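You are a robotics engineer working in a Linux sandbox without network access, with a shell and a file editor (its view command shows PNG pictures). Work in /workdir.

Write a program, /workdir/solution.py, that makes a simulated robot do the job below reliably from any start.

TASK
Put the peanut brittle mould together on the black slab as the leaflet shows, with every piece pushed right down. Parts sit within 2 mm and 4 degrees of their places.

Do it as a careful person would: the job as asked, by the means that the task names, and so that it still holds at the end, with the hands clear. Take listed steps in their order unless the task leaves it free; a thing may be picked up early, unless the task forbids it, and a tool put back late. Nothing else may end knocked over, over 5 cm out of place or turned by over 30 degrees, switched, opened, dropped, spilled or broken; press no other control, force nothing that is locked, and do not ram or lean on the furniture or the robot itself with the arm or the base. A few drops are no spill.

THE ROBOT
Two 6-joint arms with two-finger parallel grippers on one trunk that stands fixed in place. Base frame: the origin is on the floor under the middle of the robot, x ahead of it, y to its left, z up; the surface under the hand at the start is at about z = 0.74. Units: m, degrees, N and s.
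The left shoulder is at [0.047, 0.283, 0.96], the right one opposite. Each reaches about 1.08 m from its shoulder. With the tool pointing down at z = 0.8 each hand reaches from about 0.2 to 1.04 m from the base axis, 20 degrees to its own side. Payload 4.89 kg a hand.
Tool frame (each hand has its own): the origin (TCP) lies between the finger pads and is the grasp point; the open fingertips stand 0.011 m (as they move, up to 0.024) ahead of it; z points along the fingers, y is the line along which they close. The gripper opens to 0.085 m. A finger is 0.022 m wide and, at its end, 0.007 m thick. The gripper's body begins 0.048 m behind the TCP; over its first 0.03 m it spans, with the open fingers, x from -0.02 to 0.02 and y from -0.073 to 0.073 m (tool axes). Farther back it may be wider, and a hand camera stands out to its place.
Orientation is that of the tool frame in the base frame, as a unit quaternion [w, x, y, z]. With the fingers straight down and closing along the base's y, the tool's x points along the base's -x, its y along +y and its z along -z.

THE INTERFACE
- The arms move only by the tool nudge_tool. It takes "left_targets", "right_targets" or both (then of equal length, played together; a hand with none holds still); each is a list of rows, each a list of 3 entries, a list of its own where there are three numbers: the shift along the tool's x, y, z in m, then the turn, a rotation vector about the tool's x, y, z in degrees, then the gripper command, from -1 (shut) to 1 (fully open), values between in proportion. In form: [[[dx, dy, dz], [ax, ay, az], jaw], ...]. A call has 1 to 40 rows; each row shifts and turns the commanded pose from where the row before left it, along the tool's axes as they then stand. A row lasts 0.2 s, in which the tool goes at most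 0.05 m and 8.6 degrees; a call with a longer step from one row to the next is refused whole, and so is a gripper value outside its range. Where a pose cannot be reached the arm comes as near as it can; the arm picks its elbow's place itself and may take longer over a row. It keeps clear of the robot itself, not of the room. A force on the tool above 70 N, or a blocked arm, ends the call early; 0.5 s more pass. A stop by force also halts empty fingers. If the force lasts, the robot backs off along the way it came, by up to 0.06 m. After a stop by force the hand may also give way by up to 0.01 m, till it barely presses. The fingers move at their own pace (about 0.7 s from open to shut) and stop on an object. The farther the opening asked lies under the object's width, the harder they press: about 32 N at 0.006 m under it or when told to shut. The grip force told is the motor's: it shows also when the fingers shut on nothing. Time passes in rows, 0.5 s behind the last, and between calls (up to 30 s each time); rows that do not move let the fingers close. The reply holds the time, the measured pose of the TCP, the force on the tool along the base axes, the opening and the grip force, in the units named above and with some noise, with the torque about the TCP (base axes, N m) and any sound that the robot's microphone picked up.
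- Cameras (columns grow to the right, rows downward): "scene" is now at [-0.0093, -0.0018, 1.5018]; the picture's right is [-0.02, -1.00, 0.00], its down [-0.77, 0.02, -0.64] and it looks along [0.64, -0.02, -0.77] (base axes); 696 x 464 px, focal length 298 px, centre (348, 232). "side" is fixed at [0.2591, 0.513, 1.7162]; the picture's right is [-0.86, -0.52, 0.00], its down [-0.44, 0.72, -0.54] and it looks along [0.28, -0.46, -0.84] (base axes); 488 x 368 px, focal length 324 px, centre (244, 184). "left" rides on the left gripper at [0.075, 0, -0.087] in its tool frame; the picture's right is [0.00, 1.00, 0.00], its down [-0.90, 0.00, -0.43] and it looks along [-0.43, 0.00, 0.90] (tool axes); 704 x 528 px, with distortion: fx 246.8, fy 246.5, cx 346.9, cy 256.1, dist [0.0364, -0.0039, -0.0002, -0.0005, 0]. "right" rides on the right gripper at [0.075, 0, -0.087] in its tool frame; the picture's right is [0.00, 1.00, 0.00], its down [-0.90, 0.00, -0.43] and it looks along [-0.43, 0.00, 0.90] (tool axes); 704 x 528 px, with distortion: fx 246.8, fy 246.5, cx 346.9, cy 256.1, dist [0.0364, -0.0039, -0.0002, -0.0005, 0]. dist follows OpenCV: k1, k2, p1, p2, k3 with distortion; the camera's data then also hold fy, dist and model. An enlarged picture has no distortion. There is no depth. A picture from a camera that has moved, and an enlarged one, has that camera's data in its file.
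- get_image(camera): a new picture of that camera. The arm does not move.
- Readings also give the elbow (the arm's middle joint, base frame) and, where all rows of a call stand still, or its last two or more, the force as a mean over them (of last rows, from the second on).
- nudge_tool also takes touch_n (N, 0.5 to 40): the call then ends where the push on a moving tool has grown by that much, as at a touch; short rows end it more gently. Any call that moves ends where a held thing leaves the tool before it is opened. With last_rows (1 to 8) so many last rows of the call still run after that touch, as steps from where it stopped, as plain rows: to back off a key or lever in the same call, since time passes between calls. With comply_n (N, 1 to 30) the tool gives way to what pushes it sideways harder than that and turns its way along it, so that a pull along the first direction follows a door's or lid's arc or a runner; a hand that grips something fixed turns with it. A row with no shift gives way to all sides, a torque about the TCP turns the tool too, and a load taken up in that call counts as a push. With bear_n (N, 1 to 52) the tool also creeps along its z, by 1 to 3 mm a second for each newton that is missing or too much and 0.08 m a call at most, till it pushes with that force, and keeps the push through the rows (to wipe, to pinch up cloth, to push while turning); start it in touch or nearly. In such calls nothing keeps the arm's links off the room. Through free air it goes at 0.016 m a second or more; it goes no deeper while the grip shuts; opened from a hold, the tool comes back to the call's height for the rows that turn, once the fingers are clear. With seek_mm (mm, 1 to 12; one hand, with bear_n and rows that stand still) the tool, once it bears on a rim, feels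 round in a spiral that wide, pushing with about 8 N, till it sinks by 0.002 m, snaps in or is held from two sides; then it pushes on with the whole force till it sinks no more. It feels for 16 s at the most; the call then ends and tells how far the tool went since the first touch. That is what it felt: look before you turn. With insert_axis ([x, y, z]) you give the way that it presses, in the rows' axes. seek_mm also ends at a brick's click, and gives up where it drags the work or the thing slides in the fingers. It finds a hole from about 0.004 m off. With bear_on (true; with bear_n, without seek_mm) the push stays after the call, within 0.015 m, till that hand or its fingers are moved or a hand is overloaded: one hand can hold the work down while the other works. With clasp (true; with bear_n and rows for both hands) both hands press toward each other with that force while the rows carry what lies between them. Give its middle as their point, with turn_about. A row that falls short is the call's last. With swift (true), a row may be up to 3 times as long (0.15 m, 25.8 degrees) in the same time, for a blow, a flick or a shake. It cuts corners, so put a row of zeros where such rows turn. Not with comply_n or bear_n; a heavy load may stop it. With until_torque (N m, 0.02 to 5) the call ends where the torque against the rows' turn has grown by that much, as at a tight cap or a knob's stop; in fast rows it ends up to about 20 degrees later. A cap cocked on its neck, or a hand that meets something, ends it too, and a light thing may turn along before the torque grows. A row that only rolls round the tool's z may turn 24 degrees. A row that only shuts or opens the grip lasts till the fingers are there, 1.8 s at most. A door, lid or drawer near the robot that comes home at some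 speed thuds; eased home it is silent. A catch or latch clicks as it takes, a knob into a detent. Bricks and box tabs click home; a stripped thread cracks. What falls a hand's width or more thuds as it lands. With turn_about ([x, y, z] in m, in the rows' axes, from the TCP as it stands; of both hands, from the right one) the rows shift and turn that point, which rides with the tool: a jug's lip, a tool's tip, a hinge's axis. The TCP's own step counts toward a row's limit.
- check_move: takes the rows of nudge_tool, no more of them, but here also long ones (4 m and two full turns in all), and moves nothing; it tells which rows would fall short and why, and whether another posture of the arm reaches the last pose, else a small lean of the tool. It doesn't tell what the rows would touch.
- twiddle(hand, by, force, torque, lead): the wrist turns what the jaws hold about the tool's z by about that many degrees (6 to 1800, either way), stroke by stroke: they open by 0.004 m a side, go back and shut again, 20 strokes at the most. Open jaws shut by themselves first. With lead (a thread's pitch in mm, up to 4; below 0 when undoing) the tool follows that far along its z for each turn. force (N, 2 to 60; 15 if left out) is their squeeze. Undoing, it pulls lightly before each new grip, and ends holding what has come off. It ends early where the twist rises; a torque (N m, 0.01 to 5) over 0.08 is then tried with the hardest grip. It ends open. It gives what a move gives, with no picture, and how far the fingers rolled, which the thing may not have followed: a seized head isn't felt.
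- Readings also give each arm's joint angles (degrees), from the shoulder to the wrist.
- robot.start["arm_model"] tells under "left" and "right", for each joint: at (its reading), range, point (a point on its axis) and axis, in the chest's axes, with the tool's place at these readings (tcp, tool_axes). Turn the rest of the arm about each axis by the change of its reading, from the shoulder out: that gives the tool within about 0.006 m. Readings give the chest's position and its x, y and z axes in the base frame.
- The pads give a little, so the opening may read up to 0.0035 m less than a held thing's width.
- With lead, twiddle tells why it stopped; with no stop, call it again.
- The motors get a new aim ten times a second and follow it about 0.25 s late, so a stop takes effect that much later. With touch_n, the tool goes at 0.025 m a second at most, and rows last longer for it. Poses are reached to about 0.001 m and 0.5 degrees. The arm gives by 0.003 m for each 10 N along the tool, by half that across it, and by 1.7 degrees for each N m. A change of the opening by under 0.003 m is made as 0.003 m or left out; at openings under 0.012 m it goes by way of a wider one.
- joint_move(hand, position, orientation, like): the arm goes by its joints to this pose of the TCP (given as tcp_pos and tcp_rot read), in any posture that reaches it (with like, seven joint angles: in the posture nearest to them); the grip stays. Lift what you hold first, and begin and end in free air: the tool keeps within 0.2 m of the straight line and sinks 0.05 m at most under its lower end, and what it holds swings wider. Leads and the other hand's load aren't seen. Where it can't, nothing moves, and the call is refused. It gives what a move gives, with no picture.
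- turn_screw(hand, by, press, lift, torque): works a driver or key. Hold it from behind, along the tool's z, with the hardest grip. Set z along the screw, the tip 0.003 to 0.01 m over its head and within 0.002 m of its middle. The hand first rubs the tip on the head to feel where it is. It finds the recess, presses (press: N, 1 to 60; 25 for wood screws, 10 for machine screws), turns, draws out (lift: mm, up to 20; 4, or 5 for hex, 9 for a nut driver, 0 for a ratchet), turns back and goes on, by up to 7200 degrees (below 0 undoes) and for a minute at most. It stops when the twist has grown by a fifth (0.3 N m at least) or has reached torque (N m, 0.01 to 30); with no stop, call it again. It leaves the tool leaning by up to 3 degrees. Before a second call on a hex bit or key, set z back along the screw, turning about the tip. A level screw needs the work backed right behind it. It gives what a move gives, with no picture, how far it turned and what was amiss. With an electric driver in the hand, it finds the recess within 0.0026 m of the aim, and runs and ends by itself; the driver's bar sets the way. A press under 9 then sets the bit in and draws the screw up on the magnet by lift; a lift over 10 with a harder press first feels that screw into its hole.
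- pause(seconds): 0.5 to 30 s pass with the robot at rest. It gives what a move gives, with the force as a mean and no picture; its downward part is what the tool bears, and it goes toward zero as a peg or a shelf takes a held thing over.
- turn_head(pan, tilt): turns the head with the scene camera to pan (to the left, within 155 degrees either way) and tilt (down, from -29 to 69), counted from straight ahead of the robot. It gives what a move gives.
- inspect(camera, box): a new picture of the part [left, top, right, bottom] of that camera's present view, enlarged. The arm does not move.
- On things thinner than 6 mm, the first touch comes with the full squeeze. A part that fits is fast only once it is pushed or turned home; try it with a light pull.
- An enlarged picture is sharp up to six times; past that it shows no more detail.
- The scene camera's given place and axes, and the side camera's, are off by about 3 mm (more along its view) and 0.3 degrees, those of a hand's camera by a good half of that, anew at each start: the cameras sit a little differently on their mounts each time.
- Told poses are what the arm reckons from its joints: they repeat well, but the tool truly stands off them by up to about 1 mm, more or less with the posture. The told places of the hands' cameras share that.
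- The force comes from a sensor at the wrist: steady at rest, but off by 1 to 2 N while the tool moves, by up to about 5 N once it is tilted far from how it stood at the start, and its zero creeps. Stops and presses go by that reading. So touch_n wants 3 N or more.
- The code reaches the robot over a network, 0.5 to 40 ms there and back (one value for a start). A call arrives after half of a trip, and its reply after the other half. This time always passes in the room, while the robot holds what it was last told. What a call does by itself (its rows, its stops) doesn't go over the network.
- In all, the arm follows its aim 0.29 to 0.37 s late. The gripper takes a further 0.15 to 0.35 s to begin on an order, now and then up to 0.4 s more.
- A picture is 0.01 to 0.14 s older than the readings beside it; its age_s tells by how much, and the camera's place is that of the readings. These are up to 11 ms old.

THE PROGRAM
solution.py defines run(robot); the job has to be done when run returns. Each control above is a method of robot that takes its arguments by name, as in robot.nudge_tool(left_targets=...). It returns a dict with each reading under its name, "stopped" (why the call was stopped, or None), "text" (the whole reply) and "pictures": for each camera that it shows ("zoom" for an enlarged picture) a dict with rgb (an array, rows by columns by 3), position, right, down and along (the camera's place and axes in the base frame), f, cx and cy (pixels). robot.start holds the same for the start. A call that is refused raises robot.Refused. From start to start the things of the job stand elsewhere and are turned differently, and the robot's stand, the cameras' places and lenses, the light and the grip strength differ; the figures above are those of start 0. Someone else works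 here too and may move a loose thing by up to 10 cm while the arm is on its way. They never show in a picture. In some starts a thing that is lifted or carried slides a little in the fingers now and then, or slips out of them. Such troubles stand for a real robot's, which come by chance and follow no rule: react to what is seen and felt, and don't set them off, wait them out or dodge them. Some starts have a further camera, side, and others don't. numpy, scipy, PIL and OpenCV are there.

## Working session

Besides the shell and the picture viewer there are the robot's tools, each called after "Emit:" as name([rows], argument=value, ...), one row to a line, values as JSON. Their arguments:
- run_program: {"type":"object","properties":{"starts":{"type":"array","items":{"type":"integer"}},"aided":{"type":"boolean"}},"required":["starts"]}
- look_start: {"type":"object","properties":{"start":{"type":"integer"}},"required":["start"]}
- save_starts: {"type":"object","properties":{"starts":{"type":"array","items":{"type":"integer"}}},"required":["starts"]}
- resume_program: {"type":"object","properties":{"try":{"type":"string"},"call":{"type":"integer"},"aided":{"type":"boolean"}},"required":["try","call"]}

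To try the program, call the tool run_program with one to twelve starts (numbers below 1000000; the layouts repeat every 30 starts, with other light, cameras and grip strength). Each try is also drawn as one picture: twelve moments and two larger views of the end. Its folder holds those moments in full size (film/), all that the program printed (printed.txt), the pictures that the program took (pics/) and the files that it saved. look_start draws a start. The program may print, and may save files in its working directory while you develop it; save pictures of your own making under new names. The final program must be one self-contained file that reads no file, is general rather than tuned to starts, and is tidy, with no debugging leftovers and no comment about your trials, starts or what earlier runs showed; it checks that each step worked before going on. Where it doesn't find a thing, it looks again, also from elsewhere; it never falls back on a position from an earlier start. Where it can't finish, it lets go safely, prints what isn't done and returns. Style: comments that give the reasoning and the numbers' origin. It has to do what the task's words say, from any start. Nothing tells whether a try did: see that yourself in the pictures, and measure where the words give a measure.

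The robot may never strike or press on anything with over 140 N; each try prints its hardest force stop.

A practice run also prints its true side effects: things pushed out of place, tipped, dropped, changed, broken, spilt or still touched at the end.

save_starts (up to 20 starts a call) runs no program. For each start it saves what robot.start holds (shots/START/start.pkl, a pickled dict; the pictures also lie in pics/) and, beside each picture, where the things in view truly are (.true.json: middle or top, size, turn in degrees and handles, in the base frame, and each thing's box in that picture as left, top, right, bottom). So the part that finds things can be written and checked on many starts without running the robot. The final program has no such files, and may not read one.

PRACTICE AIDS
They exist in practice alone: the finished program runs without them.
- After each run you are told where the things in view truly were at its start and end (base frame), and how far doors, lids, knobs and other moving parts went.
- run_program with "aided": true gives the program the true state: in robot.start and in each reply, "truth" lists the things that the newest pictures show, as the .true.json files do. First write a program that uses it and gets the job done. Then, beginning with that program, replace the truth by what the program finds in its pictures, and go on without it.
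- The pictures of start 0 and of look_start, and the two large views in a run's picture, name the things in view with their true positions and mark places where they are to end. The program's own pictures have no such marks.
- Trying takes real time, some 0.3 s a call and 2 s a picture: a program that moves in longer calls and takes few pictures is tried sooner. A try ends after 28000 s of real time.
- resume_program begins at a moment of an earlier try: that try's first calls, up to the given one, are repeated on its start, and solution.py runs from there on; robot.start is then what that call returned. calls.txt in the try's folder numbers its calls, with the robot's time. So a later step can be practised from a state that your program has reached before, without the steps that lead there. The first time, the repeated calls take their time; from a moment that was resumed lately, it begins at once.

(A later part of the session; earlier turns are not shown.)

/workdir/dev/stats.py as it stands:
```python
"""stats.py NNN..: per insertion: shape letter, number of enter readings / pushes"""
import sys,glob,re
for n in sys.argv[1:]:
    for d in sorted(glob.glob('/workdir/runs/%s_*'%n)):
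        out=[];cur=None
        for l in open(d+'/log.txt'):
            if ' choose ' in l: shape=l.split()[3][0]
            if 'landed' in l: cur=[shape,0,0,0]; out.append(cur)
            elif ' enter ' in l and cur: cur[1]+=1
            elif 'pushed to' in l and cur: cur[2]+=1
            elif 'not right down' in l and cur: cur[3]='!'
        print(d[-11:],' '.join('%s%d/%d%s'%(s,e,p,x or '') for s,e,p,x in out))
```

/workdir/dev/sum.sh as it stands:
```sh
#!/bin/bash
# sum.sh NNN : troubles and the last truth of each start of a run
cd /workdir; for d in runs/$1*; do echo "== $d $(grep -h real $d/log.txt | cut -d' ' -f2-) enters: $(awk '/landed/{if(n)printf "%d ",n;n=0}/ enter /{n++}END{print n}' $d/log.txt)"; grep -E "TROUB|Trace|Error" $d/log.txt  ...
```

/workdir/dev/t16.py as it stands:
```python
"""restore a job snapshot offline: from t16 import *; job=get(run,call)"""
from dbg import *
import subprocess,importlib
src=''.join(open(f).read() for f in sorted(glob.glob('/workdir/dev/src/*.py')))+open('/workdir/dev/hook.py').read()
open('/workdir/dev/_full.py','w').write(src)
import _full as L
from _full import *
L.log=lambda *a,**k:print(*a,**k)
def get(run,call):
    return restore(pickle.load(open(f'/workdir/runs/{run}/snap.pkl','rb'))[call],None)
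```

Emit:
run_program(starts=[30,31,32,33,34,35,36,37,38,40,42,44], aided=true)

```text
start 30: the program ran to its end; ended at 1764 s after 766 calls; force stops 0; side effects: none; picture: runs/053_start30/film.png
truly, at the start (base frame, m): stone slab middle [0.603, 0.045, 0.759], turned -88.0 degrees; grooved rail middle [0.663, 0.458, 0.76], turned -18.0 degrees; grooved rail middle [0.651, 0.349, 0.764], turned 179.0 degrees; long divider middle [0.649, 0.301, 0.764], turned -1.0 degrees; long divider middle [0.648, 0.257, 0.764], turned -1.0 degrees; end wall middle [0.637, -0.372, 0.764], turned -8.0 degrees; end wall middle [0.588, -0.479, 0.759], turned 44.0 degrees; short divider middle [0.664, -0.177, 0.764], turned -8.0 degrees; short divider middle [0.659, -0.216, 0.764], turned -8.0 degrees; short divider middle [0.653, -0.255, 0.764], turned -8.0 degrees; short divider middle [0.648, -0.293, 0.764], turned -8.0 degrees; short divider middle [0.642, -0.332, 0.764], turned -8.0 degrees; rail board middle [0.65, 0.331, 0.75], turned -91.0 degrees; divider board middle [0.647, -0.296, 0.75], turned -98.0 degrees; leaflet middle [0.918, 0.047, 0.873], turned -89.0 degrees; napkin middle [0.406, -0.679, 0.755], its own corners [[0.432, -0.654, 0.74], [0.476, -0.714, 0.759], [0.418, -0.81, 0.741], [0.295, -0.589, 0.741]], 38% lying open
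truly, at the end (base frame, m): stone slab middle [0.606, 0.045, 0.759], turned -88.0 degrees; grooved rail middle [0.534, 0.042, 0.772], turned 92.0 degrees; grooved rail middle [0.68, 0.048, 0.772], turned -88.0 degrees; long divider middle [0.586, 0.044, 0.772], turned -88.0 degrees; long divider middle [0.628, 0.046, 0.772], turned -88.0 degrees; end wall middle [0.611, -0.063, 0.772], turned 2.0 degrees; end wall middle [0.602, 0.153, 0.772], turned 2.0 degrees; short divider middle [0.604, 0.115, 0.772], turned -178.0 degrees; short divider middle [0.605, 0.08, 0.772], turned 2.0 degrees; short divider middle [0.607, 0.045, 0.772], turned 2.0 degrees; short divider middle [0.608, 0.01, 0.772], turned 2.0 degrees; short divider middle [0.61, -0.025, 0.772], turned 2.0 degrees; napkin middle [0.406, -0.679, 0.755], its own corners [[0.432, -0.654, 0.74], [0.476, -0.714, 0.759], [0.418, -0.81, 0.741], [0.295, -0.589, 0.741]], 38% lying open; rail board middle [0.65, 0.331, 0.75], turned -91.0 degrees; divider board middle [0.648, -0.295, 0.75], turned -98.0 degrees

start 31: the program ran to its end; ended at 1720 s after 835 calls; force stops 1, the hardest at 85 N; side effects: none; picture: runs/053_start31/film.png
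truly, at the start (base frame, m): stone slab middle [0.562, 0.095, 0.759], turned -94.0 degrees; grooved rail middle [0.607, 0.446, 0.764], turned -1.0 degrees; grooved rail middle [0.606, 0.394, 0.764], turned 179.0 degrees; long divider middle [0.605, 0.346, 0.764], turned -1.0 degrees; long divider middle [0.604, 0.302, 0.764], turned -1.0 degrees; end wall middle [0.572, -0.429, 0.745], turned -134.0 degrees; end wall middle [0.64, -0.393, 0.762], turned 84.0 degrees; short divider middle [0.597, -0.108, 0.764], turned -5.0 degrees; short divider middle [0.594, -0.147, 0.764], turned -5.0 degrees; short divider middle [0.591, -0.186, 0.764], turned -5.0 degrees; short divider middle [0.587, -0.225, 0.764], turned -5.0 degrees; short divider middle [0.584, -0.264, 0.764], turned -5.0 degrees; rail board middle [0.605, 0.376, 0.75], turned -91.0 degrees; leaflet middle [0.87, 0.08, 0.873], turned -90.0 degrees; divider board middle [0.587, -0.228, 0.75], turned -95.0 degrees
truly, at the end (base frame, m): stone slab middle [0.562, 0.095, 0.759], turned -94.0 degrees; grooved rail middle [0.49, 0.101, 0.772], turned 86.0 degrees; grooved rail middle [0.636, 0.091, 0.772], turned -94.0 degrees; long divider middle [0.542, 0.097, 0.772], turned 86.0 degrees; long divider middle [0.584, 0.095, 0.772], turned 86.0 degrees; end wall middle [0.555, -0.012, 0.772], turned -4.0 degrees; end wall middle [0.57, 0.204, 0.772], turned -4.0 degrees; short divider middle [0.572, -0.071, 0.741], turned -5.0 degrees; short divider middle [0.568, 0.166, 0.772], turned -4.0 degrees; short divider middle [0.565, 0.131, 0.772], turned -4.0 degrees; short divider middle [0.563, 0.096, 0.772], turned -4.0 degrees; short divider middle [0.561, 0.061, 0.772], turned -4.0 degrees; rail board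 middle [0.605, 0.376, 0.75], turned -91.0 degrees; napkin middle [0.356, -0.629, 0.755], its own corners [[0.382, -0.604, 0.74], [0.426, -0.664, 0.759], [0.368, -0.76, 0.741], [0.245, -0.539, 0.741]], 38% lying open; divider board middle [0.586, -0.228, 0.75], turned -95.0 degrees
Not done, since no short divider can be got hold of.  Not in the mould: short divider

start 32: the program ran to its end; ended at 1440 s after 624 calls; force stops 0; side effects: none; picture: runs/053_start32/film.png
truly, at the start (base frame, m): stone slab middle [0.609, 0.121, 0.759], turned -91.0 degrees; grooved rail middle [0.626, 0.526, 0.762], turned 165.0 degrees; grooved rail middle [0.632, 0.432, 0.764], turned -175.0 degrees; long divider middle [0.636, 0.384, 0.764], turned 5.0 degrees; long divider middle [0.639, 0.34, 0.764], turned 5.0 degrees; end wall middle [0.729, -0.353, 0.745], turned -129.0 degrees; end wall middle [0.572, -0.388, 0.754], turned 136.0 degrees; short divider middle [0.628, -0.075, 0.764], turned 2.0 degrees; short divider middle [0.629, -0.114, 0.764], turned 2.0 degrees; short divider middle [0.631, -0.153, 0.764], turned 2.0 degrees; short divider middle [0.633, -0.192, 0.764], turned 2.0 degrees; short divider middle [0.634, -0.231, 0.764], turned 2.0 degrees; divider board middle [0.633, -0.195, 0.75], turned -88.0 degrees; rail board middle [0.633, 0.414, 0.75], turned -85.0 degrees
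truly, at the end (base frame, m): stone slab middle [0.611, 0.121, 0.759], turned -91.0 degrees; grooved rail middle [0.538, 0.122, 0.772], turned 89.0 degrees; grooved rail middle [0.684, 0.121, 0.772], turned 89.0 degrees; long divider middle [0.59, 0.121, 0.772], turned 89.0 degrees; long divider middle [0.632, 0.121, 0.772], turned 89.0 degrees; end wall middle [0.61, 0.013, 0.772], turned 0.0 degrees; end wall middle [0.612, 0.229, 0.772], turned 179.0 degrees; short divider middle [0.612, 0.191, 0.772], turned -1.0 degrees; short divider middle [0.612, 0.156, 0.772], turned -1.0 degrees; short divider middle [0.611, 0.121, 0.772], turned -1.0 degrees; short divider middle [0.611, 0.086, 0.772], turned 0.0 degrees; short divider middle [0.611, 0.051, 0.772], turned -1.0 degrees; napkin middle [0.406, -0.579, 0.755], its own corners [[0.432, -0.554, 0.74], [0.476, -0.614, 0.759], [0.418, -0.71, 0.741], [0.295, -0.489, 0.741]], 38% lying open; rail board middle [0.633, 0.414, 0.75], turned -85.0 degrees; divider board middle [0.633, -0.194, 0.75], turned -88.0 degrees

start 33: the program ran to its end; ended at 934 s after 425 calls; force stops 0; side effects: none; picture: runs/053_start33/film.png
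truly, at the start (base frame, m): stone slab middle [0.744, 0.13, 0.759], turned -85.0 degrees; grooved rail middle [0.665, 0.538, 0.761], turned -25.0 degrees; grooved rail middle [0.744, 0.432, 0.764], turned -178.0 degrees; long divider middle [0.746, 0.384, 0.764], turned 2.0 degrees; long divider middle [0.747, 0.34, 0.764], turned 2.0 degrees; end wall middle [0.749, -0.354, 0.762], turned -100.0 degrees; end wall middle [0.665, -0.387, 0.754], turned 135.0 degrees; short divider middle [0.725, -0.075, 0.764], turned 0.0 degrees; short divider middle [0.725, -0.114, 0.764], turned 0.0 degrees; short divider middle [0.725, -0.153, 0.764], turned 0.0 degrees; short divider middle [0.725, -0.192, 0.764], turned 0.0 degrees; short divider middle [0.725, -0.231, 0.764], turned 0.0 degrees; divider board middle [0.725, -0.195, 0.75], turned -90.0 degrees; rail board middle [0.745, 0.414, 0.75], turned -88.0 degrees
truly, at the end (base frame, m): stone slab middle [0.744, 0.13, 0.759], turned -85.0 degrees; grooved rail middle [0.672, 0.123, 0.772], turned 95.0 degrees; grooved rail middle [0.818, 0.137, 0.772], turned -85.0 degrees; long divider middle [0.766, 0.132, 0.772], turned -85.0 degrees; long divider middle [0.788, 0.302, 0.741], turned 2.0 degrees; end wall middle [0.735, 0.238, 0.772], turned -175.0 degrees; end wall middle [0.755, 0.022, 0.772], turned -175.0 degrees; short divider middle [0.725, -0.075, 0.764], turned 0.0 degrees; short divider middle [0.725, -0.114, 0.764], turned 0.0 degrees; short divider middle [0.725, -0.153, 0.764], turned 0.0 degrees; short divider middle [0.725, -0.192, 0.764], turned 0.0 degrees; short divider middle [0.725, -0.231, 0.764], turned 0.0 degrees; napkin middle [0.506, -0.579, 0.755], its own corners [[0.532, -0.554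, 0.74], [0.576, -0.614, 0.759], [0.518, -0.71, 0.741], [0.395, -0.489, 0.741]], 38% lying open
Not done, since no long divider can be got hold of.  Not in the mould: long divider, short divider, short divider, short divider, short divider, short divider

start 34: the program ran to its end; ended at 1859 s after 822 calls; force stops 0; side effects: none; picture: runs/053_start34/film.png
truly, at the start (base frame, m): stone slab middle [0.596, -0.035, 0.759], turned -91.0 degrees; grooved rail middle [0.629, 0.438, 0.751], turned 13.0 degrees; grooved rail middle [0.597, 0.306, 0.764], turned -179.0 degrees; long divider middle [0.598, 0.258, 0.764], turned 1.0 degrees; long divider middle [0.598, 0.214, 0.764], turned 1.0 degrees; end wall middle [0.496, -0.425, 0.764], turned 4.0 degrees; end wall middle [0.551, -0.551, 0.754], turned -32.0 degrees; short divider middle [0.575, -0.226, 0.764], turned 1.0 degrees; short divider middle [0.575, -0.264, 0.764], turned 1.0 degrees; short divider middle [0.575, -0.303, 0.764], turned 1.0 degrees; short divider middle [0.575, -0.342, 0.764], turned 1.0 degrees; short divider middle [0.575, -0.381, 0.764], turned 1.0 degrees; leaflet middle [0.871, -0.042, 0.873], turned -90.0 degrees; rail board middle [0.597, 0.288, 0.75], turned -89.0 degrees; divider board middle [0.575, -0.345, 0.75], turned -89.0 degrees
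truly, at the end (base frame, m): stone slab middle [0.599, -0.035, 0.759], turned -91.0 degrees; grooved rail middle [0.526, -0.033, 0.772], turned -91.0 degrees; grooved rail middle [0.672, -0.035, 0.772], turned -91.0 degrees; long divider middle [0.579, -0.034, 0.772], turned 89.0 degrees; long divider middle [0.62, -0.035, 0.772], turned 89.0 degrees; end wall middle [0.598, -0.142, 0.772], turned -1.0 degrees; end wall middle [0.601, 0.074, 0.772], turned -1.0 degrees; short divider middle [0.601, 0.035, 0.772], turned -1.0 degrees; short divider middle [0.6, 0.0, 0.772], turned -1.0 degrees; short divider middle [0.599, -0.104, 0.772], turned -1.0 degrees; short divider middle [0.6, -0.034, 0.772], turned -1.0 degrees; short divider middle [0.599, -0.069, 0.772], turned -1.0 degrees; rail board middle [0.597, 0.289, 0.75], turned -89.0 degrees; napkin middle [0.357, -0.729, 0.755], its own corners [[0.382, -0.704, 0.74], [0.426, -0.764, 0.759], [0.369, -0.86, 0.741], [0.245, -0.639, 0.741]], 38% lying open; divider board middle [0.575, -0.346, 0.75], turned -89.0 degrees

start 35: the program ran to its end; ended at 1617 s after 707 calls; force stops 0; side effects: none; picture: runs/053_start35/film.png
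truly, at the start (base frame, m): stone slab middle [0.639, -0.013, 0.759], turned -95.0 degrees; grooved rail middle [0.575, 0.372, 0.764], turned 169.0 degrees; grooved rail middle [0.653, 0.298, 0.764], turned 175.0 degrees; long divider middle [0.649, 0.251, 0.764], turned -5.0 degrees; long divider middle [0.645, 0.207, 0.764], turned -5.0 degrees; end wall middle [0.637, -0.417, 0.764], turned 1.0 degrees; end wall middle [0.583, -0.509, 0.76], turned 37.0 degrees; short divider middle [0.635, -0.22, 0.764], turned 1.0 degrees; short divider middle [0.635, -0.259, 0.764], turned 1.0 degrees; short divider middle [0.635, -0.298, 0.764], turned 1.0 degrees; short divider middle [0.636, -0.337, 0.764], turned 1.0 degrees; short divider middle [0.636, -0.376, 0.764], turned 1.0 degrees; rail board middle [0.651, 0.28, 0.75], turned -95.0 degrees; divider board middle [0.636, -0.34, 0.75], turned -89.0 degrees; leaflet middle [0.92, -0.02, 0.873], turned -90.0 degrees
truly, at the end (base frame, m): stone slab middle [0.642, -0.012, 0.759], turned -94.0 degrees; grooved rail middle [0.569, -0.007, 0.772], turned 85.0 degrees; grooved rail middle [0.715, -0.018, 0.772], turned -94.0 degrees; long divider middle [0.621, -0.011, 0.772], turned 85.0 degrees; long divider middle [0.663, -0.014, 0.772], turned 85.0 degrees; end wall middle [0.651, 0.095, 0.772], turned -4.0 degrees; end wall middle [0.634, -0.12, 0.772], turned 176.0 degrees; short divider middle [0.648, 0.057, 0.772], turned -4.0 degrees; short divider middle [0.637, -0.082, 0.772], turned 176.0 degrees; short divider middle [0.645, 0.023, 0.772], turned -5.0 degrees; short divider middle [0.643, -0.012, 0.772], turned -4.0 degrees; short divider middle [0.64, -0.047, 0.772], turned -4.0 degrees; napkin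 middle [0.406, -0.729, 0.755], its own corners [[0.432, -0.704, 0.74], [0.476, -0.764, 0.759], [0.418, -0.86, 0.741], [0.295, -0.639, 0.741]], 38% lying open; rail board middle [0.651, 0.28, 0.75], turned -95.0 degrees; divider board middle [0.636, -0.343, 0.75], turned -90.0 degrees

start 36: the program ran to its end; ended at 1652 s after 707 calls; force stops 0; side effects: none; picture: runs/053_start36/film.png
truly, at the start (base frame, m): stone slab middle [0.603, 0.078, 0.759], turned -86.0 degrees; grooved rail middle [0.566, 0.527, 0.754], turned -180.0 degrees; grooved rail middle [0.586, 0.403, 0.764], turned -176.0 degrees; long divider middle [0.59, 0.355, 0.764], turned 4.0 degrees; long divider middle [0.593, 0.312, 0.764], turned 4.0 degrees; end wall middle [0.573, -0.444, 0.754], turned 43.0 degrees; end wall middle [0.49, -0.346, 0.764], turned -168.0 degrees; short divider middle [0.573, -0.125, 0.764], turned 0.0 degrees; short divider middle [0.573, -0.164, 0.764], turned 0.0 degrees; short divider middle [0.574, -0.203, 0.764], turned 0.0 degrees; short divider middle [0.574, -0.242, 0.764], turned 0.0 degrees; short divider middle [0.574, -0.281, 0.764], turned 0.0 degrees; leaflet middle [0.86, 0.097, 0.873], turned -91.0 degrees; rail board middle [0.588, 0.385, 0.75], turned -86.0 degrees; divider board middle [0.574, -0.245, 0.75], turned -90.0 degrees
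truly, at the end (base frame, m): stone slab middle [0.606, 0.079, 0.759], turned -86.0 degrees; grooved rail middle [0.534, 0.074, 0.772], turned 94.0 degrees; grooved rail middle [0.679, 0.084, 0.772], turned -86.0 degrees; long divider middle [0.586, 0.077, 0.772], turned -86.0 degrees; long divider middle [0.627, 0.08, 0.772], turned -86.0 degrees; end wall middle [0.615, -0.029, 0.772], turned 4.0 degrees; end wall middle [0.599, 0.186, 0.772], turned -176.0 degrees; short divider middle [0.602, 0.149, 0.772], turned -176.0 degrees; short divider middle [0.604, 0.114, 0.772], turned 4.0 degrees; short divider middle [0.607, 0.079, 0.772], turned 4.0 degrees; short divider middle [0.609, 0.044, 0.772], turned 4.0 degrees; short divider middle [0.612, 0.009, 0.772], turned 4.0 degrees; rail board middle [0.588, 0.386, 0.75], turned -86.0 degrees; napkin middle [0.356, -0.629, 0.755], its own corners [[0.382, -0.604, 0.74], [0.426, -0.664, 0.759], [0.368, -0.76, 0.741], [0.245, -0.539, 0.741]], 38% lying open; divider board middle [0.574, -0.245, 0.75], turned -90.0 degrees

start 37: the program ran to its end; ended at 1696 s after 758 calls; force stops 0; side effects: none; picture: runs/053_start37/film.png
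truly, at the start (base frame, m): stone slab middle [0.639, 0.133, 0.759], turned -87.0 degrees; grooved rail middle [0.665, 0.49, 0.764], turned 0.0 degrees; grooved rail middle [0.665, 0.438, 0.764], turned 180.0 degrees; long divider middle [0.665, 0.39, 0.764], turned 0.0 degrees; long divider middle [0.665, 0.346, 0.764], turned 0.0 degrees; end wall middle [0.531, -0.297, 0.754], turned 89.0 degrees; end wall middle [0.629, -0.362, 0.76], turned 70.0 degrees; short divider middle [0.628, -0.061, 0.764], turned 1.0 degrees; short divider middle [0.629, -0.1, 0.764], turned 1.0 degrees; short divider middle [0.63, -0.139, 0.764], turned 1.0 degrees; short divider middle [0.631, -0.178, 0.764], turned 1.0 degrees; short divider middle [0.632, -0.217, 0.764], turned 1.0 degrees; rail board middle [0.665, 0.42, 0.75], turned -90.0 degrees; divider board middle [0.631, -0.181, 0.75], turned -89.0 degrees; leaflet middle [0.92, 0.13, 0.873], turned -90.0 degrees
truly, at the end (base frame, m): stone slab middle [0.642, 0.134, 0.759], turned -87.0 degrees; grooved rail middle [0.569, 0.13, 0.772], turned 93.0 degrees; grooved rail middle [0.715, 0.137, 0.772], turned -87.0 degrees; long divider middle [0.622, 0.133, 0.772], turned -87.0 degrees; long divider middle [0.664, 0.135, 0.772], turned -87.0 degrees; end wall middle [0.637, 0.242, 0.772], turned 3.0 degrees; end wall middle [0.647, 0.026, 0.772], turned -177.0 degrees; short divider middle [0.64, 0.203, 0.772], turned 3.0 degrees; short divider middle [0.646, 0.064, 0.772], turned 3.0 degrees; short divider middle [0.641, 0.168, 0.772], turned 3.0 degrees; short divider middle [0.643, 0.134, 0.772], turned 3.0 degrees; short divider middle [0.644, 0.099, 0.772], turned 2.0 degrees; napkin middle [0.406, -0.579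, 0.755], its own corners [[0.432, -0.554, 0.74], [0.476, -0.614, 0.759], [0.418, -0.71, 0.741], [0.295, -0.489, 0.741]], 38% lying open; rail board middle [0.665, 0.42, 0.75], turned -90.0 degrees; divider board middle [0.631, -0.172, 0.75], turned -89.0 degrees

start 38: the program ran to its end; ended at 1793 s after 814 calls; force stops 0; side effects: none; picture: runs/053_start38/film.png
truly, at the start (base frame, m): stone slab middle [0.597, 0.091, 0.759], turned -90.0 degrees; grooved rail middle [0.709, 0.464, 0.764], turned -173.0 degrees; grooved rail middle [0.652, 0.401, 0.764], turned 179.0 degrees; long divider middle [0.651, 0.353, 0.764], turned -1.0 degrees; long divider middle [0.651, 0.309, 0.764], turned -1.0 degrees; end wall middle [0.616, -0.44, 0.754], turned -158.0 degrees; end wall middle [0.653, -0.355, 0.764], turned 0.0 degrees; short divider middle [0.652, -0.116, 0.764], turned 0.0 degrees; short divider middle [0.652, -0.155, 0.764], turned 0.0 degrees; short divider middle [0.653, -0.194, 0.764], turned 0.0 degrees; short divider middle [0.653, -0.233, 0.764], turned 0.0 degrees; short divider middle [0.653, -0.272, 0.764], turned 0.0 degrees; rail board middle [0.652, 0.383, 0.75], turned -91.0 degrees; divider board middle [0.653, -0.236, 0.75], turned -90.0 degrees; leaflet middle [0.92, 0.096, 0.873], turned -91.0 degrees
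truly, at the end (base frame, m): stone slab middle [0.598, 0.091, 0.759], turned -90.0 degrees; grooved rail middle [0.525, 0.091, 0.772], turned 90.0 degrees; grooved rail middle [0.671, 0.091, 0.772], turned -90.0 degrees; long divider middle [0.578, 0.091, 0.772], turned 90.0 degrees; long divider middle [0.62, 0.091, 0.772], turned 90.0 degrees; end wall middle [0.598, 0.199, 0.772], turned -180.0 degrees; end wall middle [0.599, -0.017, 0.772], turned -180.0 degrees; short divider middle [0.598, 0.161, 0.772], turned -180.0 degrees; short divider middle [0.599, 0.126, 0.772], turned 0.0 degrees; short divider middle [0.598, 0.091, 0.775], turned 0.0 degrees; short divider middle [0.598, 0.056, 0.775], turned 0.0 degrees; short divider middle [0.604, 0.019, 0.797], turned -5.0 degrees; napkin middle [0.406, -0.629, 0.755], its own corners [[0.432, -0.604, 0.74], [0.476, -0.664, 0.759], [0.418, -0.76, 0.741], [0.295, -0.539, 0.741]], 38% lying open; rail board middle [0.652, 0.383, 0.75], turned -90.0 degrees; divider board middle [0.653, -0.232, 0.75], turned -90.0 degrees
Not done, since no short divider can be got hold of.  Not in the mould: short divider

start 40: the program ran to its end; ended at 1824 s after 946 calls; force stops 0; side effects: none; picture: runs/053_start40/film.png
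truly, at the start (base frame, m): stone slab middle [0.597, 0.093, 0.759], turned -87.0 degrees; grooved rail middle [0.659, 0.51, 0.762], turned -15.0 degrees; grooved rail middle [0.596, 0.404, 0.764], turned -174.0 degrees; long divider middle [0.602, 0.357, 0.764], turned 6.0 degrees; long divider middle [0.607, 0.313, 0.764], turned 6.0 degrees; end wall middle [0.63, -0.447, 0.754], turned 159.0 degrees; end wall middle [0.573, -0.346, 0.764], turned 0.0 degrees; short divider middle [0.573, -0.107, 0.764], turned 0.0 degrees; short divider middle [0.573, -0.146, 0.764], turned 0.0 degrees; short divider middle [0.573, -0.185, 0.764], turned 0.0 degrees; short divider middle [0.573, -0.224, 0.764], turned 0.0 degrees; short divider middle [0.573, -0.263, 0.764], turned 0.0 degrees; divider board middle [0.573, -0.227, 0.75], turned -90.0 degrees; rail board middle [0.598, 0.386, 0.75], turned -84.0 degrees; leaflet middle [0.87, 0.08, 0.873], turned -90.0 degrees
truly, at the end (base frame, m): stone slab middle [0.598, 0.094, 0.759], turned -87.0 degrees; grooved rail middle [0.525, 0.091, 0.772], turned 93.0 degrees; grooved rail middle [0.671, 0.097, 0.772], turned -87.0 degrees; long divider middle [0.577, 0.093, 0.772], turned -87.0 degrees; long divider middle [0.619, 0.095, 0.772], turned -88.0 degrees; end wall middle [0.603, -0.014, 0.773], turned -178.0 degrees; end wall middle [0.593, 0.202, 0.772], turned 3.0 degrees; short divider middle [0.595, 0.164, 0.772], turned 3.0 degrees; short divider middle [0.596, 0.129, 0.772], turned 3.0 degrees; short divider middle [0.598, -0.07, 0.746], turned 3.0 degrees; short divider middle [0.598, 0.094, 0.772], turned 3.0 degrees; short divider middle [0.6, 0.059, 0.772], turned 3.0 degrees; rail board middle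 [0.598, 0.388, 0.75], turned -84.0 degrees; napkin middle [0.356, -0.629, 0.755], its own corners [[0.382, -0.604, 0.74], [0.426, -0.664, 0.759], [0.368, -0.76, 0.741], [0.245, -0.539, 0.741]], 38% lying open; divider board middle [0.573, -0.226, 0.75], turned -90.0 degrees
Not done, since a piece does not stay in its seat.  Not in the mould: short divider

start 42: the program ran to its end; ended at 367 s after 161 calls; force stops 0; side effects: none; picture: runs/053_start42/film.png
truly, at the start (base frame, m): stone slab middle [0.639, 0.132, 0.759], turned -85.0 degrees; grooved rail middle [0.651, 0.584, 0.76], turned 45.0 degrees; grooved rail middle [0.649, 0.438, 0.764], turned 175.0 degrees; long divider middle [0.645, 0.39, 0.764], turned -5.0 degrees; long divider middle [0.642, 0.346, 0.764], turned -5.0 degrees; end wall middle [0.529, -0.266, 0.754], turned 90.0 degrees; end wall middle [0.62, -0.382, 0.76], turned -77.0 degrees; short divider middle [0.625, -0.075, 0.764], turned 0.0 degrees; short divider middle [0.625, -0.114, 0.764], turned 0.0 degrees; short divider middle [0.625, -0.153, 0.764], turned 0.0 degrees; short divider middle [0.625, -0.192, 0.764], turned 0.0 degrees; short divider middle [0.625, -0.231, 0.764], turned 0.0 degrees; divider board middle [0.625, -0.195, 0.75], turned -90.0 degrees; rail board middle [0.648, 0.42, 0.75], turned -95.0 degrees; leaflet middle [0.92, 0.13, 0.873], turned -90.0 degrees; napkin middle [0.407, -0.579, 0.755], its own corners [[0.432, -0.554, 0.74], [0.476, -0.614, 0.759], [0.419, -0.71, 0.741], [0.295, -0.489, 0.741]], 38% lying open
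truly, at the end (base frame, m): stone slab middle [0.639, 0.132, 0.759], turned -85.0 degrees; grooved rail middle [0.712, 0.138, 0.772], turned -85.0 degrees; grooved rail middle [0.678, 0.409, 0.764], turned 176.0 degrees; long divider middle [0.645, 0.39, 0.764], turned -5.0 degrees; long divider middle [0.642, 0.346, 0.764], turned -5.0 degrees; end wall middle [0.529, -0.266, 0.754], turned 90.0 degrees; end wall middle [0.62, -0.382, 0.76], turned -77.0 degrees; short divider middle [0.625, -0.075, 0.764], turned 0.0 degrees; short divider middle [0.625, -0.114, 0.764], turned 0.0 degrees; short divider middle [0.625, -0.153, 0.764], turned 0.0 degrees; short divider middle [0.625, -0.192, 0.764], turned 0.0 degrees; short divider middle [0.625, -0.231, 0.764], turned 0.0 degrees; napkin middle [0.407, -0.579, 0.755], its own corners [[0.432, -0.554, 0.74], [0.476, -0.614, 0.759], [0.419, -0.71, 0.741], [0.295, -0.489, 0.741]], 38% lying open; rail board middle [0.648, 0.42, 0.75], turned -95.0 degrees; divider board middle [0.625, -0.195, 0.75], turned -90.0 degrees
Not done, since no rail can be got hold of.  Not in the mould: rail, end wall, end wall, long divider, long divider, short divider, short divider, short divider, short divider, short divider

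start 44: the program ran to its end; ended at 1604 s after 737 calls; force stops 0; side effects: none; picture: runs/053_start44/film.png
truly, at the start (base frame, m): stone slab middle [0.645, 0.081, 0.759], turned -98.0 degrees; grooved rail middle [0.712, 0.518, 0.751], turned -179.0 degrees; grooved rail middle [0.69, 0.404, 0.764], turned -173.0 degrees; long divider middle [0.696, 0.357, 0.764], turned 7.0 degrees; long divider middle [0.701, 0.313, 0.764], turned 7.0 degrees; end wall middle [0.777, -0.331, 0.754], turned -83.0 degrees; end wall middle [0.633, -0.42, 0.745], turned 17.0 degrees; short divider middle [0.675, -0.125, 0.764], turned 0.0 degrees; short divider middle [0.675, -0.164, 0.764], turned 0.0 degrees; short divider middle [0.675, -0.203, 0.764], turned 0.0 degrees; short divider middle [0.675, -0.242, 0.764], turned 0.0 degrees; short divider middle [0.675, -0.281, 0.764], turned 0.0 degrees; rail board middle [0.692, 0.387, 0.75], turned -83.0 degrees; divider board middle [0.675, -0.245, 0.75], turned -90.0 degrees; leaflet middle [0.97, 0.08, 0.873], turned -90.0 degrees
truly, at the end (base frame, m): stone slab middle [0.647, 0.082, 0.759], turned -98.0 degrees; grooved rail middle [0.575, 0.092, 0.772], turned -98.0 degrees; grooved rail middle [0.719, 0.071, 0.772], turned -98.0 degrees; long divider middle [0.626, 0.085, 0.772], turned 82.0 degrees; long divider middle [0.668, 0.079, 0.772], turned 82.0 degrees; end wall middle [0.662, 0.189, 0.772], turned -8.0 degrees; end wall middle [0.632, -0.025, 0.772], turned 172.0 degrees; short divider middle [0.647, 0.082, 0.772], turned -8.0 degrees; short divider middle [0.657, 0.151, 0.772], turned -8.0 degrees; short divider middle [0.652, 0.116, 0.772], turned -8.0 degrees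; short divider middle [0.638, 0.013, 0.772], turned -8.0 degrees; short divider middle [0.642, 0.047, 0.772], turned -8.0 degrees; napkin middle [0.456, -0.629, 0.755], its own corners [[0.482, -0.604, 0.74], [0.526, -0.664, 0.759], [0.468, -0.76, 0.741], [0.345, -0.539, 0.741]], 38% lying open; rail board middle [0.692, 0.387, 0.75], turned -83.0 degrees; divider board middle [0.675, -0.243, 0.75], turned -90.0 degrees
```

```bash
cd /workdir; dev/sum.sh 053 14; python3 dev/stats.py 053
```

```text
== runs/053_start30 real 3384 cpu 53 sim 1763.5 enters: 1 1 1 1 1 2 1 2 1 1 1
[59] TROUBLE dropped on purpose
[105] TROUBLE dropped on purpose
[221] TROUBLE no way for the right arm to [ 0.76 -0.26  0.88]
[393] TROUBLE dropped on purpose
TRUE [0.606, 0.045] r0(-0 1 0 t0) r1(0 1 0 t0) e2(0 0 0 t1) e3(-0 1 0 t0) l4(-0 1 0 t1) l5(0 1 0 t1) s6(-0 1 0 t0) s7(-0 0 0 t1) s8(0 1 0 t1) s9(0 1 0 t1) s10(0 1 0 t1)
== runs/053_start31 real 2194 cpu 107 sim 1720.5 enters: 1 1 1 1 2 2 1 1 1 1
[226] TROUBLE dropped on purpose
[331] TROUBLE dropped on purpose
[402] TROUBLE dropped on purpose
[561] TROUBLE no short divider can be seen
[631] TROUBLE no short divider can be seen
[711] TROUBLE no short divider can be seen
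[768] TROUBLE no short divider can be seen
[814] TROUBLE no short divider can be seen
[821] TROUBLE no short divider can be got hold of
[834] TROUBLE no short divider can be got hold of
TRUE [0.562, 0.095] r0(-1 1 0 t0) r1(-1 1 0 t0) e2(-1 1 0 t0) e3(-1 0 0 t1) l4(-1 1 0 t1) l5(-1 1 0 t2) s6(-1 1 0 t0) s7(-1 1 0 t0) s8(-1 1 0 t0) s9(-1 1 0 t1) s10(95 44 -31 t90)
== runs/053_start32 real 2586 cpu 64 sim 1440.1 enters: 1 1 1 1 1 4 2 1 1 1 1
[33] TROUBLE dropped on purpose
[93] TROUBLE dropped on purpose
[306] TROUBLE dropped on purpose
TRUE [0.611, 0.121] r0(-1 -0 0 t180) r1(-0 -0 0 t0) e2(0 -0 0 t0) e3(-0 0 0 t2) l4(-0 -0 0 t1) l5(0 0 0 t1) s6(-0 0 0 t0) s7(-0 1 0 t0) s8(0 -0 0 t0) s9(-0 0 0 t1) s10(-0 1 0 t0)
== runs/053_start33 real 1292 cpu 88 sim 933.8 enters: 2 1 1 1 2
[33] TROUBLE dropped on purpose
[251] TROUBLE dropped on purpose
[304] TROUBLE no long divider can be got hold of
[317] TROUBLE no long divider can be got hold of
[330] TROUBLE no long divider can be got hold of
[337] TROUBLE no long divider can be got hold of
[350] TROUBLE no long divider can be got hold of
[363] TROUBLE no long divider can be got hold of
[370] TROUBLE no long divider can be got hold of
[383] TROUBLE no long divider can be got hold of
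[410] TROUBLE no long divider can be got hold of
[417] TROUBLE no long divider can be got hold of
[424] TROUBLE no long divider can be got hold of
TRUE [0.744, 0.13] r0(0 1 0 t0) r1(0 1 0 t0) e2(0 1 0 t1) e3(0 1 0 t0) l4(0 1 0 t1)
== runs/053_start34 real 3503 cpu 83 sim 1858.6 enters: 1 1 1 1 2 2 1 1 1 1 1
[96] TROUBLE dropped on purpose
[392] TROUBLE dropped on purpose
[463] TROUBLE dropped on purpose
TRUE [0.599, -0.035] r0(-1 -0 0 t0) r1(-1 -0 0 t180) e2(-1 -0 0 t0) e3(-2 1 0 t1) l4(-0 -0 0 t1) l5(-1 1 0 t0) s6(-0 1 0 t0) s7(-0 0 0 t1) s8(-1 1 0 t0) s9(-1 1 0 t0) s10(-1 1 0 t0)
== runs/053_start35 real 3021 cpu 48 sim 1617.3 enters: 1 1 1 1 2 2 1 1 1 1 1
[149] TROUBLE dropped on purpose
[347] TROUBLE dropped on purpose
[411] TROUBLE dropped on purpose
TRUE [0.642, -0.012] r0(0 0 0 t0) r1(1 -0 0 t0) e2(1 1 0 t0) e3(-0 1 0 t1) l4(0 0 0 t1) l5(1 -0 0 t1) s6(1 1 0 t0) s7(-0 0 0 t0) s8(-0 1 0 t0) s9(0 1 0 t0) s10(0 1 0 t0)
== runs/053_start36 real 3041 cpu 54 sim 1652.0 enters: 1 1 1 1 2 2 1 1 2 2 1
[59] TROUBLE dropped on purpose
[105] TROUBLE dropped on purpose
[351] TROUBLE a short divider slipped out of the fingers
[370] TROUBLE dropped on purpose
TRUE [0.606, 0.079] r0(0 0 0 t0) r1(-0 1 0 t0) e2(1 1 0 t1) e3(-0 1 0 t0) l4(0 0 0 t0) l5(1 1 0 t0) s6(-0 1 0 t0) s7(-0 0 0 t0) s8(0 1 0 t1) s9(0 1 0 t1) s10(0 1 0 t1)
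== runs/053_start37 real 3493 cpu 52 sim 1696.0 enters: 1 1 1 1 2 2 1 1 2 1 1
[148] TROUBLE dropped on purpose
[341] TROUBLE dropped on purpose
[400] TROUBLE dropped on purpose
[495] TROUBLE the short divider is not where it was
TRUE [0.642, 0.134] r0(0 0 0 t0) r1(1 -0 0 t0) e2(0 -0 0 t1) e3(-0 0 0 t0) l4(-0 1 0 t2) l5(0 1 0 t0) s6(1 1 0 t0) s7(1 0 0 t0) s8(0 1 0 t0) s9(0 0 0 t0) s10(0 1 0 t1)
== runs/053_start38 real 2359 cpu 101 sim 1792.9 enters: 1 1 1 1 2 2 1 1 1 2 1
[59] TROUBLE dropped on purpose
[105] TROUBLE dropped on purpose
[222] TROUBLE no end wall can be seen
[435] TROUBLE dropped on purpose
[627] TROUBLE the short divider is not right down
[645] TROUBLE no way for the left arm to [0.58 0.09 0.82]
[662] TROUBLE no way for the left arm to [0.58 0.09 0.82]
[679] TROUBLE no way for the left arm to [0.58 0.09 0.82]
[696] TROUBLE no way for the left arm to [0.58 0.09 0.82]
[713] TROUBLE no way for the left arm to [0.58 0.09 0.82]
[730] TROUBLE no way for the left arm to [0.58 0.09 0.82]
[753] TROUBLE no way for the left arm to [0.58 0.09 0.82]
[770] TROUBLE no way for the left arm to [0.58 0.09 0.82]
[787] TROUBLE no way for the left arm to [0.58 0.09 0.82]
TRUE [0.598, 0.092] r0(0 1 0 t0) r1(1 -0 0 t2) e2(2 1 0 t1) e3(-0 1 0 t2) l4(1 1 0 t0) l5(1 1 0 t2) s6(0 1 0 t0) s7(0 1 0 t0) s8(0 1 3 t2) s9(-0 -0 3 t2) s10(1 6 25 t22)
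== runs/053_start40 real 2386 cpu 140 sim 1824.2 enters: 1 1 1 1 1 2 1 1 1 1
[86] TROUBLE dropped on purpose
[392] TROUBLE dropped on purpose
[467] TROUBLE dropped on purpose
[548] TROUBLE no short divider can be got hold of
[600] TROUBLE no short divider can be seen
[646] TROUBLE no short divider can be seen
[692] TROUBLE no short divider can be seen
[699] TROUBLE no short divider can be got hold of
[751] TROUBLE no short divider can be seen
[797] TROUBLE no short divider can be seen
[804] TROUBLE no short divider can be got hold of
[856] TROUBLE no short divider can be seen
[902] TROUBLE no short divider can be seen
TRUE [0.598, 0.094] r0(0 0 0 t1) r1(-0 -0 0 t0) e2(0 -0 0 t2) e3(-0 0 1 t1) l4(-0 0 0 t0) l5(0 -0 0 t0) s6(-0 0 0 t0) s7(-0 -0 0 t1) s8(0 -0 0 t1) s9(0 0 0 t1) s10(93 -19 -24 t60)
== runs/053_start42 real 491 cpu 105 sim 367.2 enters: 1
[27] TROUBLE the rail is not where it was
[46] TROUBLE dropped on purpose
[81] TROUBLE no rail can be got hold of
[90] TROUBLE no rail can be got hold of
[97] TROUBLE no rail can be got hold of
[104] TROUBLE no rail can be got hold of
[111] TROUBLE no rail can be got hold of
[118] TROUBLE no rail can be got hold of
[125] TROUBLE no rail can be got hold of
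[132] TROUBLE no rail can be got hold of
[139] TROUBLE no rail can be got hold of
[146] TROUBLE no rail can be got hold of
[153] TROUBLE no rail can be got hold of
[160] TROUBLE no rail can be got hold of
TRUE [0.639, 0.132] r0(-0 0 0 t0)
== runs/053_start44 real 3086 cpu 71 sim 1604.5 enters: 1 1 1 1 2 2 1 1 1 1 1
[320] TROUBLE dropped on purpose
[431] TROUBLE dropped on purpose
[537] TROUBLE dropped on purpose
TRUE [0.647, 0.082] r0(1 -0 0 t0) r1(0 0 0 t180) e2(0 -0 0 t0) e3(-0 0 0 t2) l4(0 0 0 t0) l5(-0 -0 0 t1) s6(0 0 0 t0) s7(1 0 0 t0) s8(0 -0 0 t0) s9(0 -0 0 t0) s10(-0 1 0 t0)
053_start30 r1/1 r1/1 e1/3 e1/3 l1/1 l2/3 s1/1 s2/1 s1/3 s1/1 s1/3
053_start31 r1/1 r1/1 e1/3 e1/1 l2/1 l2/1 s1/1 s1/1 s1/1 s1/2
053_start32 r1/1 r1/1 e1/1 e1/1 l1/1 l4/1 s2/1 s1/1 s1/1 s1/1 s1/1
053_start33 r2/1 r1/1 e1/1 e1/1 l2/1
053_start34 r1/1 r1/1 e1/1 e1/1 l2/1 l2/1 s1/1 s1/1 s1/1 s1/1 s1/1
053_start35 r1/1 r1/1 e1/1 e1/1 l2/1 l2/1 s1/1 s1/1 s1/1 s1/1 s1/1
053_start36 r1/1 r1/1 e1/1 e1/1 l2/1 l2/1 s1/1 s1/1 s2/1 s2/1 s1/1
053_start37 r1/1 r1/1 e1/1 e1/1 l2/1 l2/1 s1/1 s1/1 s2/1 s1/1 s1/1
053_start38 r1/1 r1/1 e1/1 e1/1 l2/1 l2/1 s1/1 s1/1 s1/1 s2/1 s1/1!
053_start40 r1/1 r1/1 e1/1 e1/1 l1/1 l2/1 s1/1 s1/2 s1/1 s1/1
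053_start42 r1/1
053_start44 r1/1 r1/1 e1/1 e1/1 l2/1 l2/1 s1/1 s1/1 s1/1 s1/1 s1/1
```

```bash
cd /workdir; cat dev/t21.py; for s in 31 33 40 42; do echo == $s; grep -E "DROP|FELL|found|push|gone|choose nothing" runs/053_start$s/log.txt | awk -F'[][]' '$2>30' | cut -c1-170 | awk '/DROP/{n=0} n++<9' | tail -22; done; ls runs/053_start31/film | head -20
```

```text
"""t21.py RUN CALL.. : what pick would do at these snapshots"""
from t16 import *
for a in sys.argv[1:]:
    run,call=a.split(':'); job=get(run,int(call)); seat=job.next_seat(); t=time.time()
    pieces=sorted((p for p in job.loose if p.shape is seat.shape),key=lambda p:np.linalg.norm(p.centre-job.slab.centre))
    way=[p for p in pieces if clearance(p.boxes(),[(job.slab.T,SLAB.half+(0,0,.1))])<0]
    print('==',a,end=' '); c=job.choose(way or pieces,seat)
    if c is None and pieces:
        P=sorted(job.pushes((way or pieces)[0]),key=lambda p:p[0])
        for p in P[:2]: print('   push',round(p[0],3),(p[1][:3,3]*1e3).round(),round(yaw_of(p[1][:3,:3])),(p[2]*1e3).round())
    print('   %.1fs'%(time.time()-t))
== 31
[67]    pushed to -0.1 [-1.9, -2.1, 8.7] true [0, 28] 
[94]    pushed to 9.4 [-8.4, -8.0, 25.6] true [0, 53] 
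[95]    pushed to 8.5 [-5.4, -6.6, 23.8] true [0, 51] 
[96]    pushed to 7.6 [-4.7, -6.0, 22.2] true [0, 50] 
[165]    pushed to -0.4 [-2.9, 2.4, 7.0] true [0, 28] g1:30 
[224]    DROP at row 8 of 14
[226]    FELL ([0.607, 0.246, 0.773], 76, 20.0)
[237]    found long divider  [607.8 246.2 772.6] yaw   20.23 pitch -8.92 roll  78.32 8.6
[274]    pushed to 1.3 [-1.4, -3.7, 10.8] true [0, 30] 
[312]    pushed to -0.3 [0.4, 0.5, 6.8] true [0, 28] 
[329]    DROP at row 4 of 13
[331]    FELL ([0.595, -0.073, 0.741], 90, -4.0)
[372]    pushed to 0.1 [-1.0, 0.2, 5.8] true [0, 28] 
[400]    DROP at row 9 of 14
[402]    FELL ([0.595, -0.073, 0.741], 90, -5.0) ([0.584, 0.016, 0.788], 90, -4.0)
[413]    found short divider [583.9  16.4 789.7] yaw   -4.37 pitch -0.19 roll -90.61 5.6
[413]    found short divider [595.2 -75.2 743.7] yaw   -5.10 pitch -0.25 roll -107.56 3.9
[444]    pushed to 0.1 [-2.6, 4.6, 9.7] true [0, 29] 
[471]    pushed to 0.5 [-2.7, -0.2, 9.0] true [0, 29] 
[497]    pushed to 3.0 [-3.8, -3.5, 16.3] true [0, 38] 
[498]    pushed to 2.1 [-3.5, -3.0, 14.7] true [0, 36] 
[510] choose nothing ['short divider [595.2 -75.2 743.7] yaw   -5.10 pitch -0.25 roll -107.56']
== 33
[31]    DROP at row 8 of 15
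[33]    FELL ([0.665, 0.538, 0.761], 6, -25.0) ([0.781, 0.27, 0.784], 7, -131.0)
[44]    found rail          [782.2 268.7 784.3] yaw   49.12 pitch  4.77 roll   3.73 12.2
[64]    pushed to -0.3 [-9.0, 0.4, 7.0] true [0, 28] 
[90]    pushed to -0.1 [-2.6, 1.1, 7.1] true [0, 28] 
[131]    pushed to -0.0 [-9.1, 0.4, 12.8] true [0, 28] g4:29 
[183]    pushed to 2.6 [-7.2, -0.7, 13.2] true [3, 31] g4:33 e2:33 
[249]    DROP at row 2 of 14
[251]    FELL ([0.748, 0.305, 0.747], 116, 2.0)
[260]    found long divider  [747.2 304.9 745.8] yaw -178.24 pitch -0.04 roll -115.24 10.2
[284]    pushed to -0.4 [-4.3, 2.2, 8.1] true [0, 28] 
[293] choose nothing ['long divider  [747.2 304.9 745.8] yaw -178.24 pitch -0.04 roll -115.24']
[293] push left [606. 296. 766.] [49.  2.  0.]
[297]    pushed by [50.  2. -1.]
[304]    found long divider  [788.  301.8 740.3] yaw -178.14 pitch -0.29 roll -89.89 10.6
[304] choose nothing ['long divider  [788.  301.8 740.3] yaw -178.14 pitch -0.29 roll -89.89']
== 40
[67]    pushed to -0.3 [-6.4, 1.6, 9.7] true [0, 28] 
[84]    DROP at row 0 of 22
[86]    FELL ([0.63, -0.447, 0.754], 0, 159.0)
[95]    found end wall      [ 572.9 -328.5  763.3] yaw   -0.13 pitch -0.64 roll  -0.94 4.9
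[95]    found short divider [ 573.3 -145.7  764.1] yaw -179.99 pitch -0.11 roll  -1.21 4.5
[95]    found short divider [ 573.3 -106.6  763.2] yaw  179.72 pitch -0.58 roll  -1.22 4.0
[113]    pushed to 0.8 [-0.9, -2.4, 9.5] true [1, 29] g4:30 
[179]    pushed to 1.0 [-1.5, -0.1, 11.4] true [0, 30] g4:29 
[283]    pushed to -1.0 [3.3, 0.1, 7.7] true [0, 29] 
[315]    pushed to -0.3 [1.0, 1.0, 8.5] true [0, 28] 
[390]    DROP at row 7 of 13
[392]    FELL ([0.586, -0.07, 0.748], 60, 2.0)
[433]    pushed to 1.1 [-1.3, -3.0, 9.3] true [0, 32] 
[465]    DROP at row 1 of 14
[467]    FELL ([0.586, -0.07, 0.748], 59, 2.0) ([0.575, -0.24, 0.757], 63, 0.0)
[476]    found short divider [ 575.3 -239.6  756.7] yaw    0.07 pitch  0.24 roll -64.24 5.0
[529]    pushed to 2.5 [-1.4, -2.3, 10.4] true [0, 36] 
[548]    found short divider [585.7 -69.5 748. ] yaw -178.04 pitch -0.46 roll  59.79 4.0
[548] choose nothing ['short divider [585.7 -69.5 748. ] yaw -178.04 pitch -0.46 roll  59.79']
[699]    found short divider [585.8 -69.4 748.4] yaw -178.03 pitch  0.07 roll  60.87 3.8
[699] choose nothing ['short divider [585.8 -69.4 748.4] yaw -178.03 pitch  0.07 roll  60.87']
[804]    found short divider [585.6 -69.3 748.2] yaw -177.90 pitch -0.03 roll  61.49 3.6
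== 42
[36]    found rail          [679.3 408.7 763.3] yaw  175.66 pitch -0.26 roll -179.94 10.4
[44]    DROP at row 12 of 34
[46]    FELL ([0.588, 0.528, 0.764], 7, 28.0)
[55]    found rail          [589.  528.7 762.2] yaw -152.49 pitch  3.81 roll   4.46 11.3
[73]    pushed to -0.1 [-7.3, 4.8, 11.2] true [0, 28] 
[81] choose nothing ['rail          [679.3 408.9 763.1] yaw  175.67 pitch -0.15 roll -179.85']
[90]    found rail          [679.2 409.  763. ] yaw  175.65 pitch -0.13 roll 179.82 10.3
[90] choose nothing ['rail          [679.2 409.  763. ] yaw  175.65 pitch -0.13 roll 179.82']
[97]    found rail          [679.2 408.8 764. ] yaw  175.71 pitch -0.10 roll 179.50 9.7
[97] choose nothing ['rail          [679.2 408.8 764. ] yaw  175.71 pitch -0.10 roll 179.50']
00_0s.png
01_62s.png
02_103s.png
03_171s.png
04_273s.png
05_429s.png
06_591s.png
07_822s.png
08_1014s.png
09_1250s.png
10_1469s.png
11_1720s.png
```

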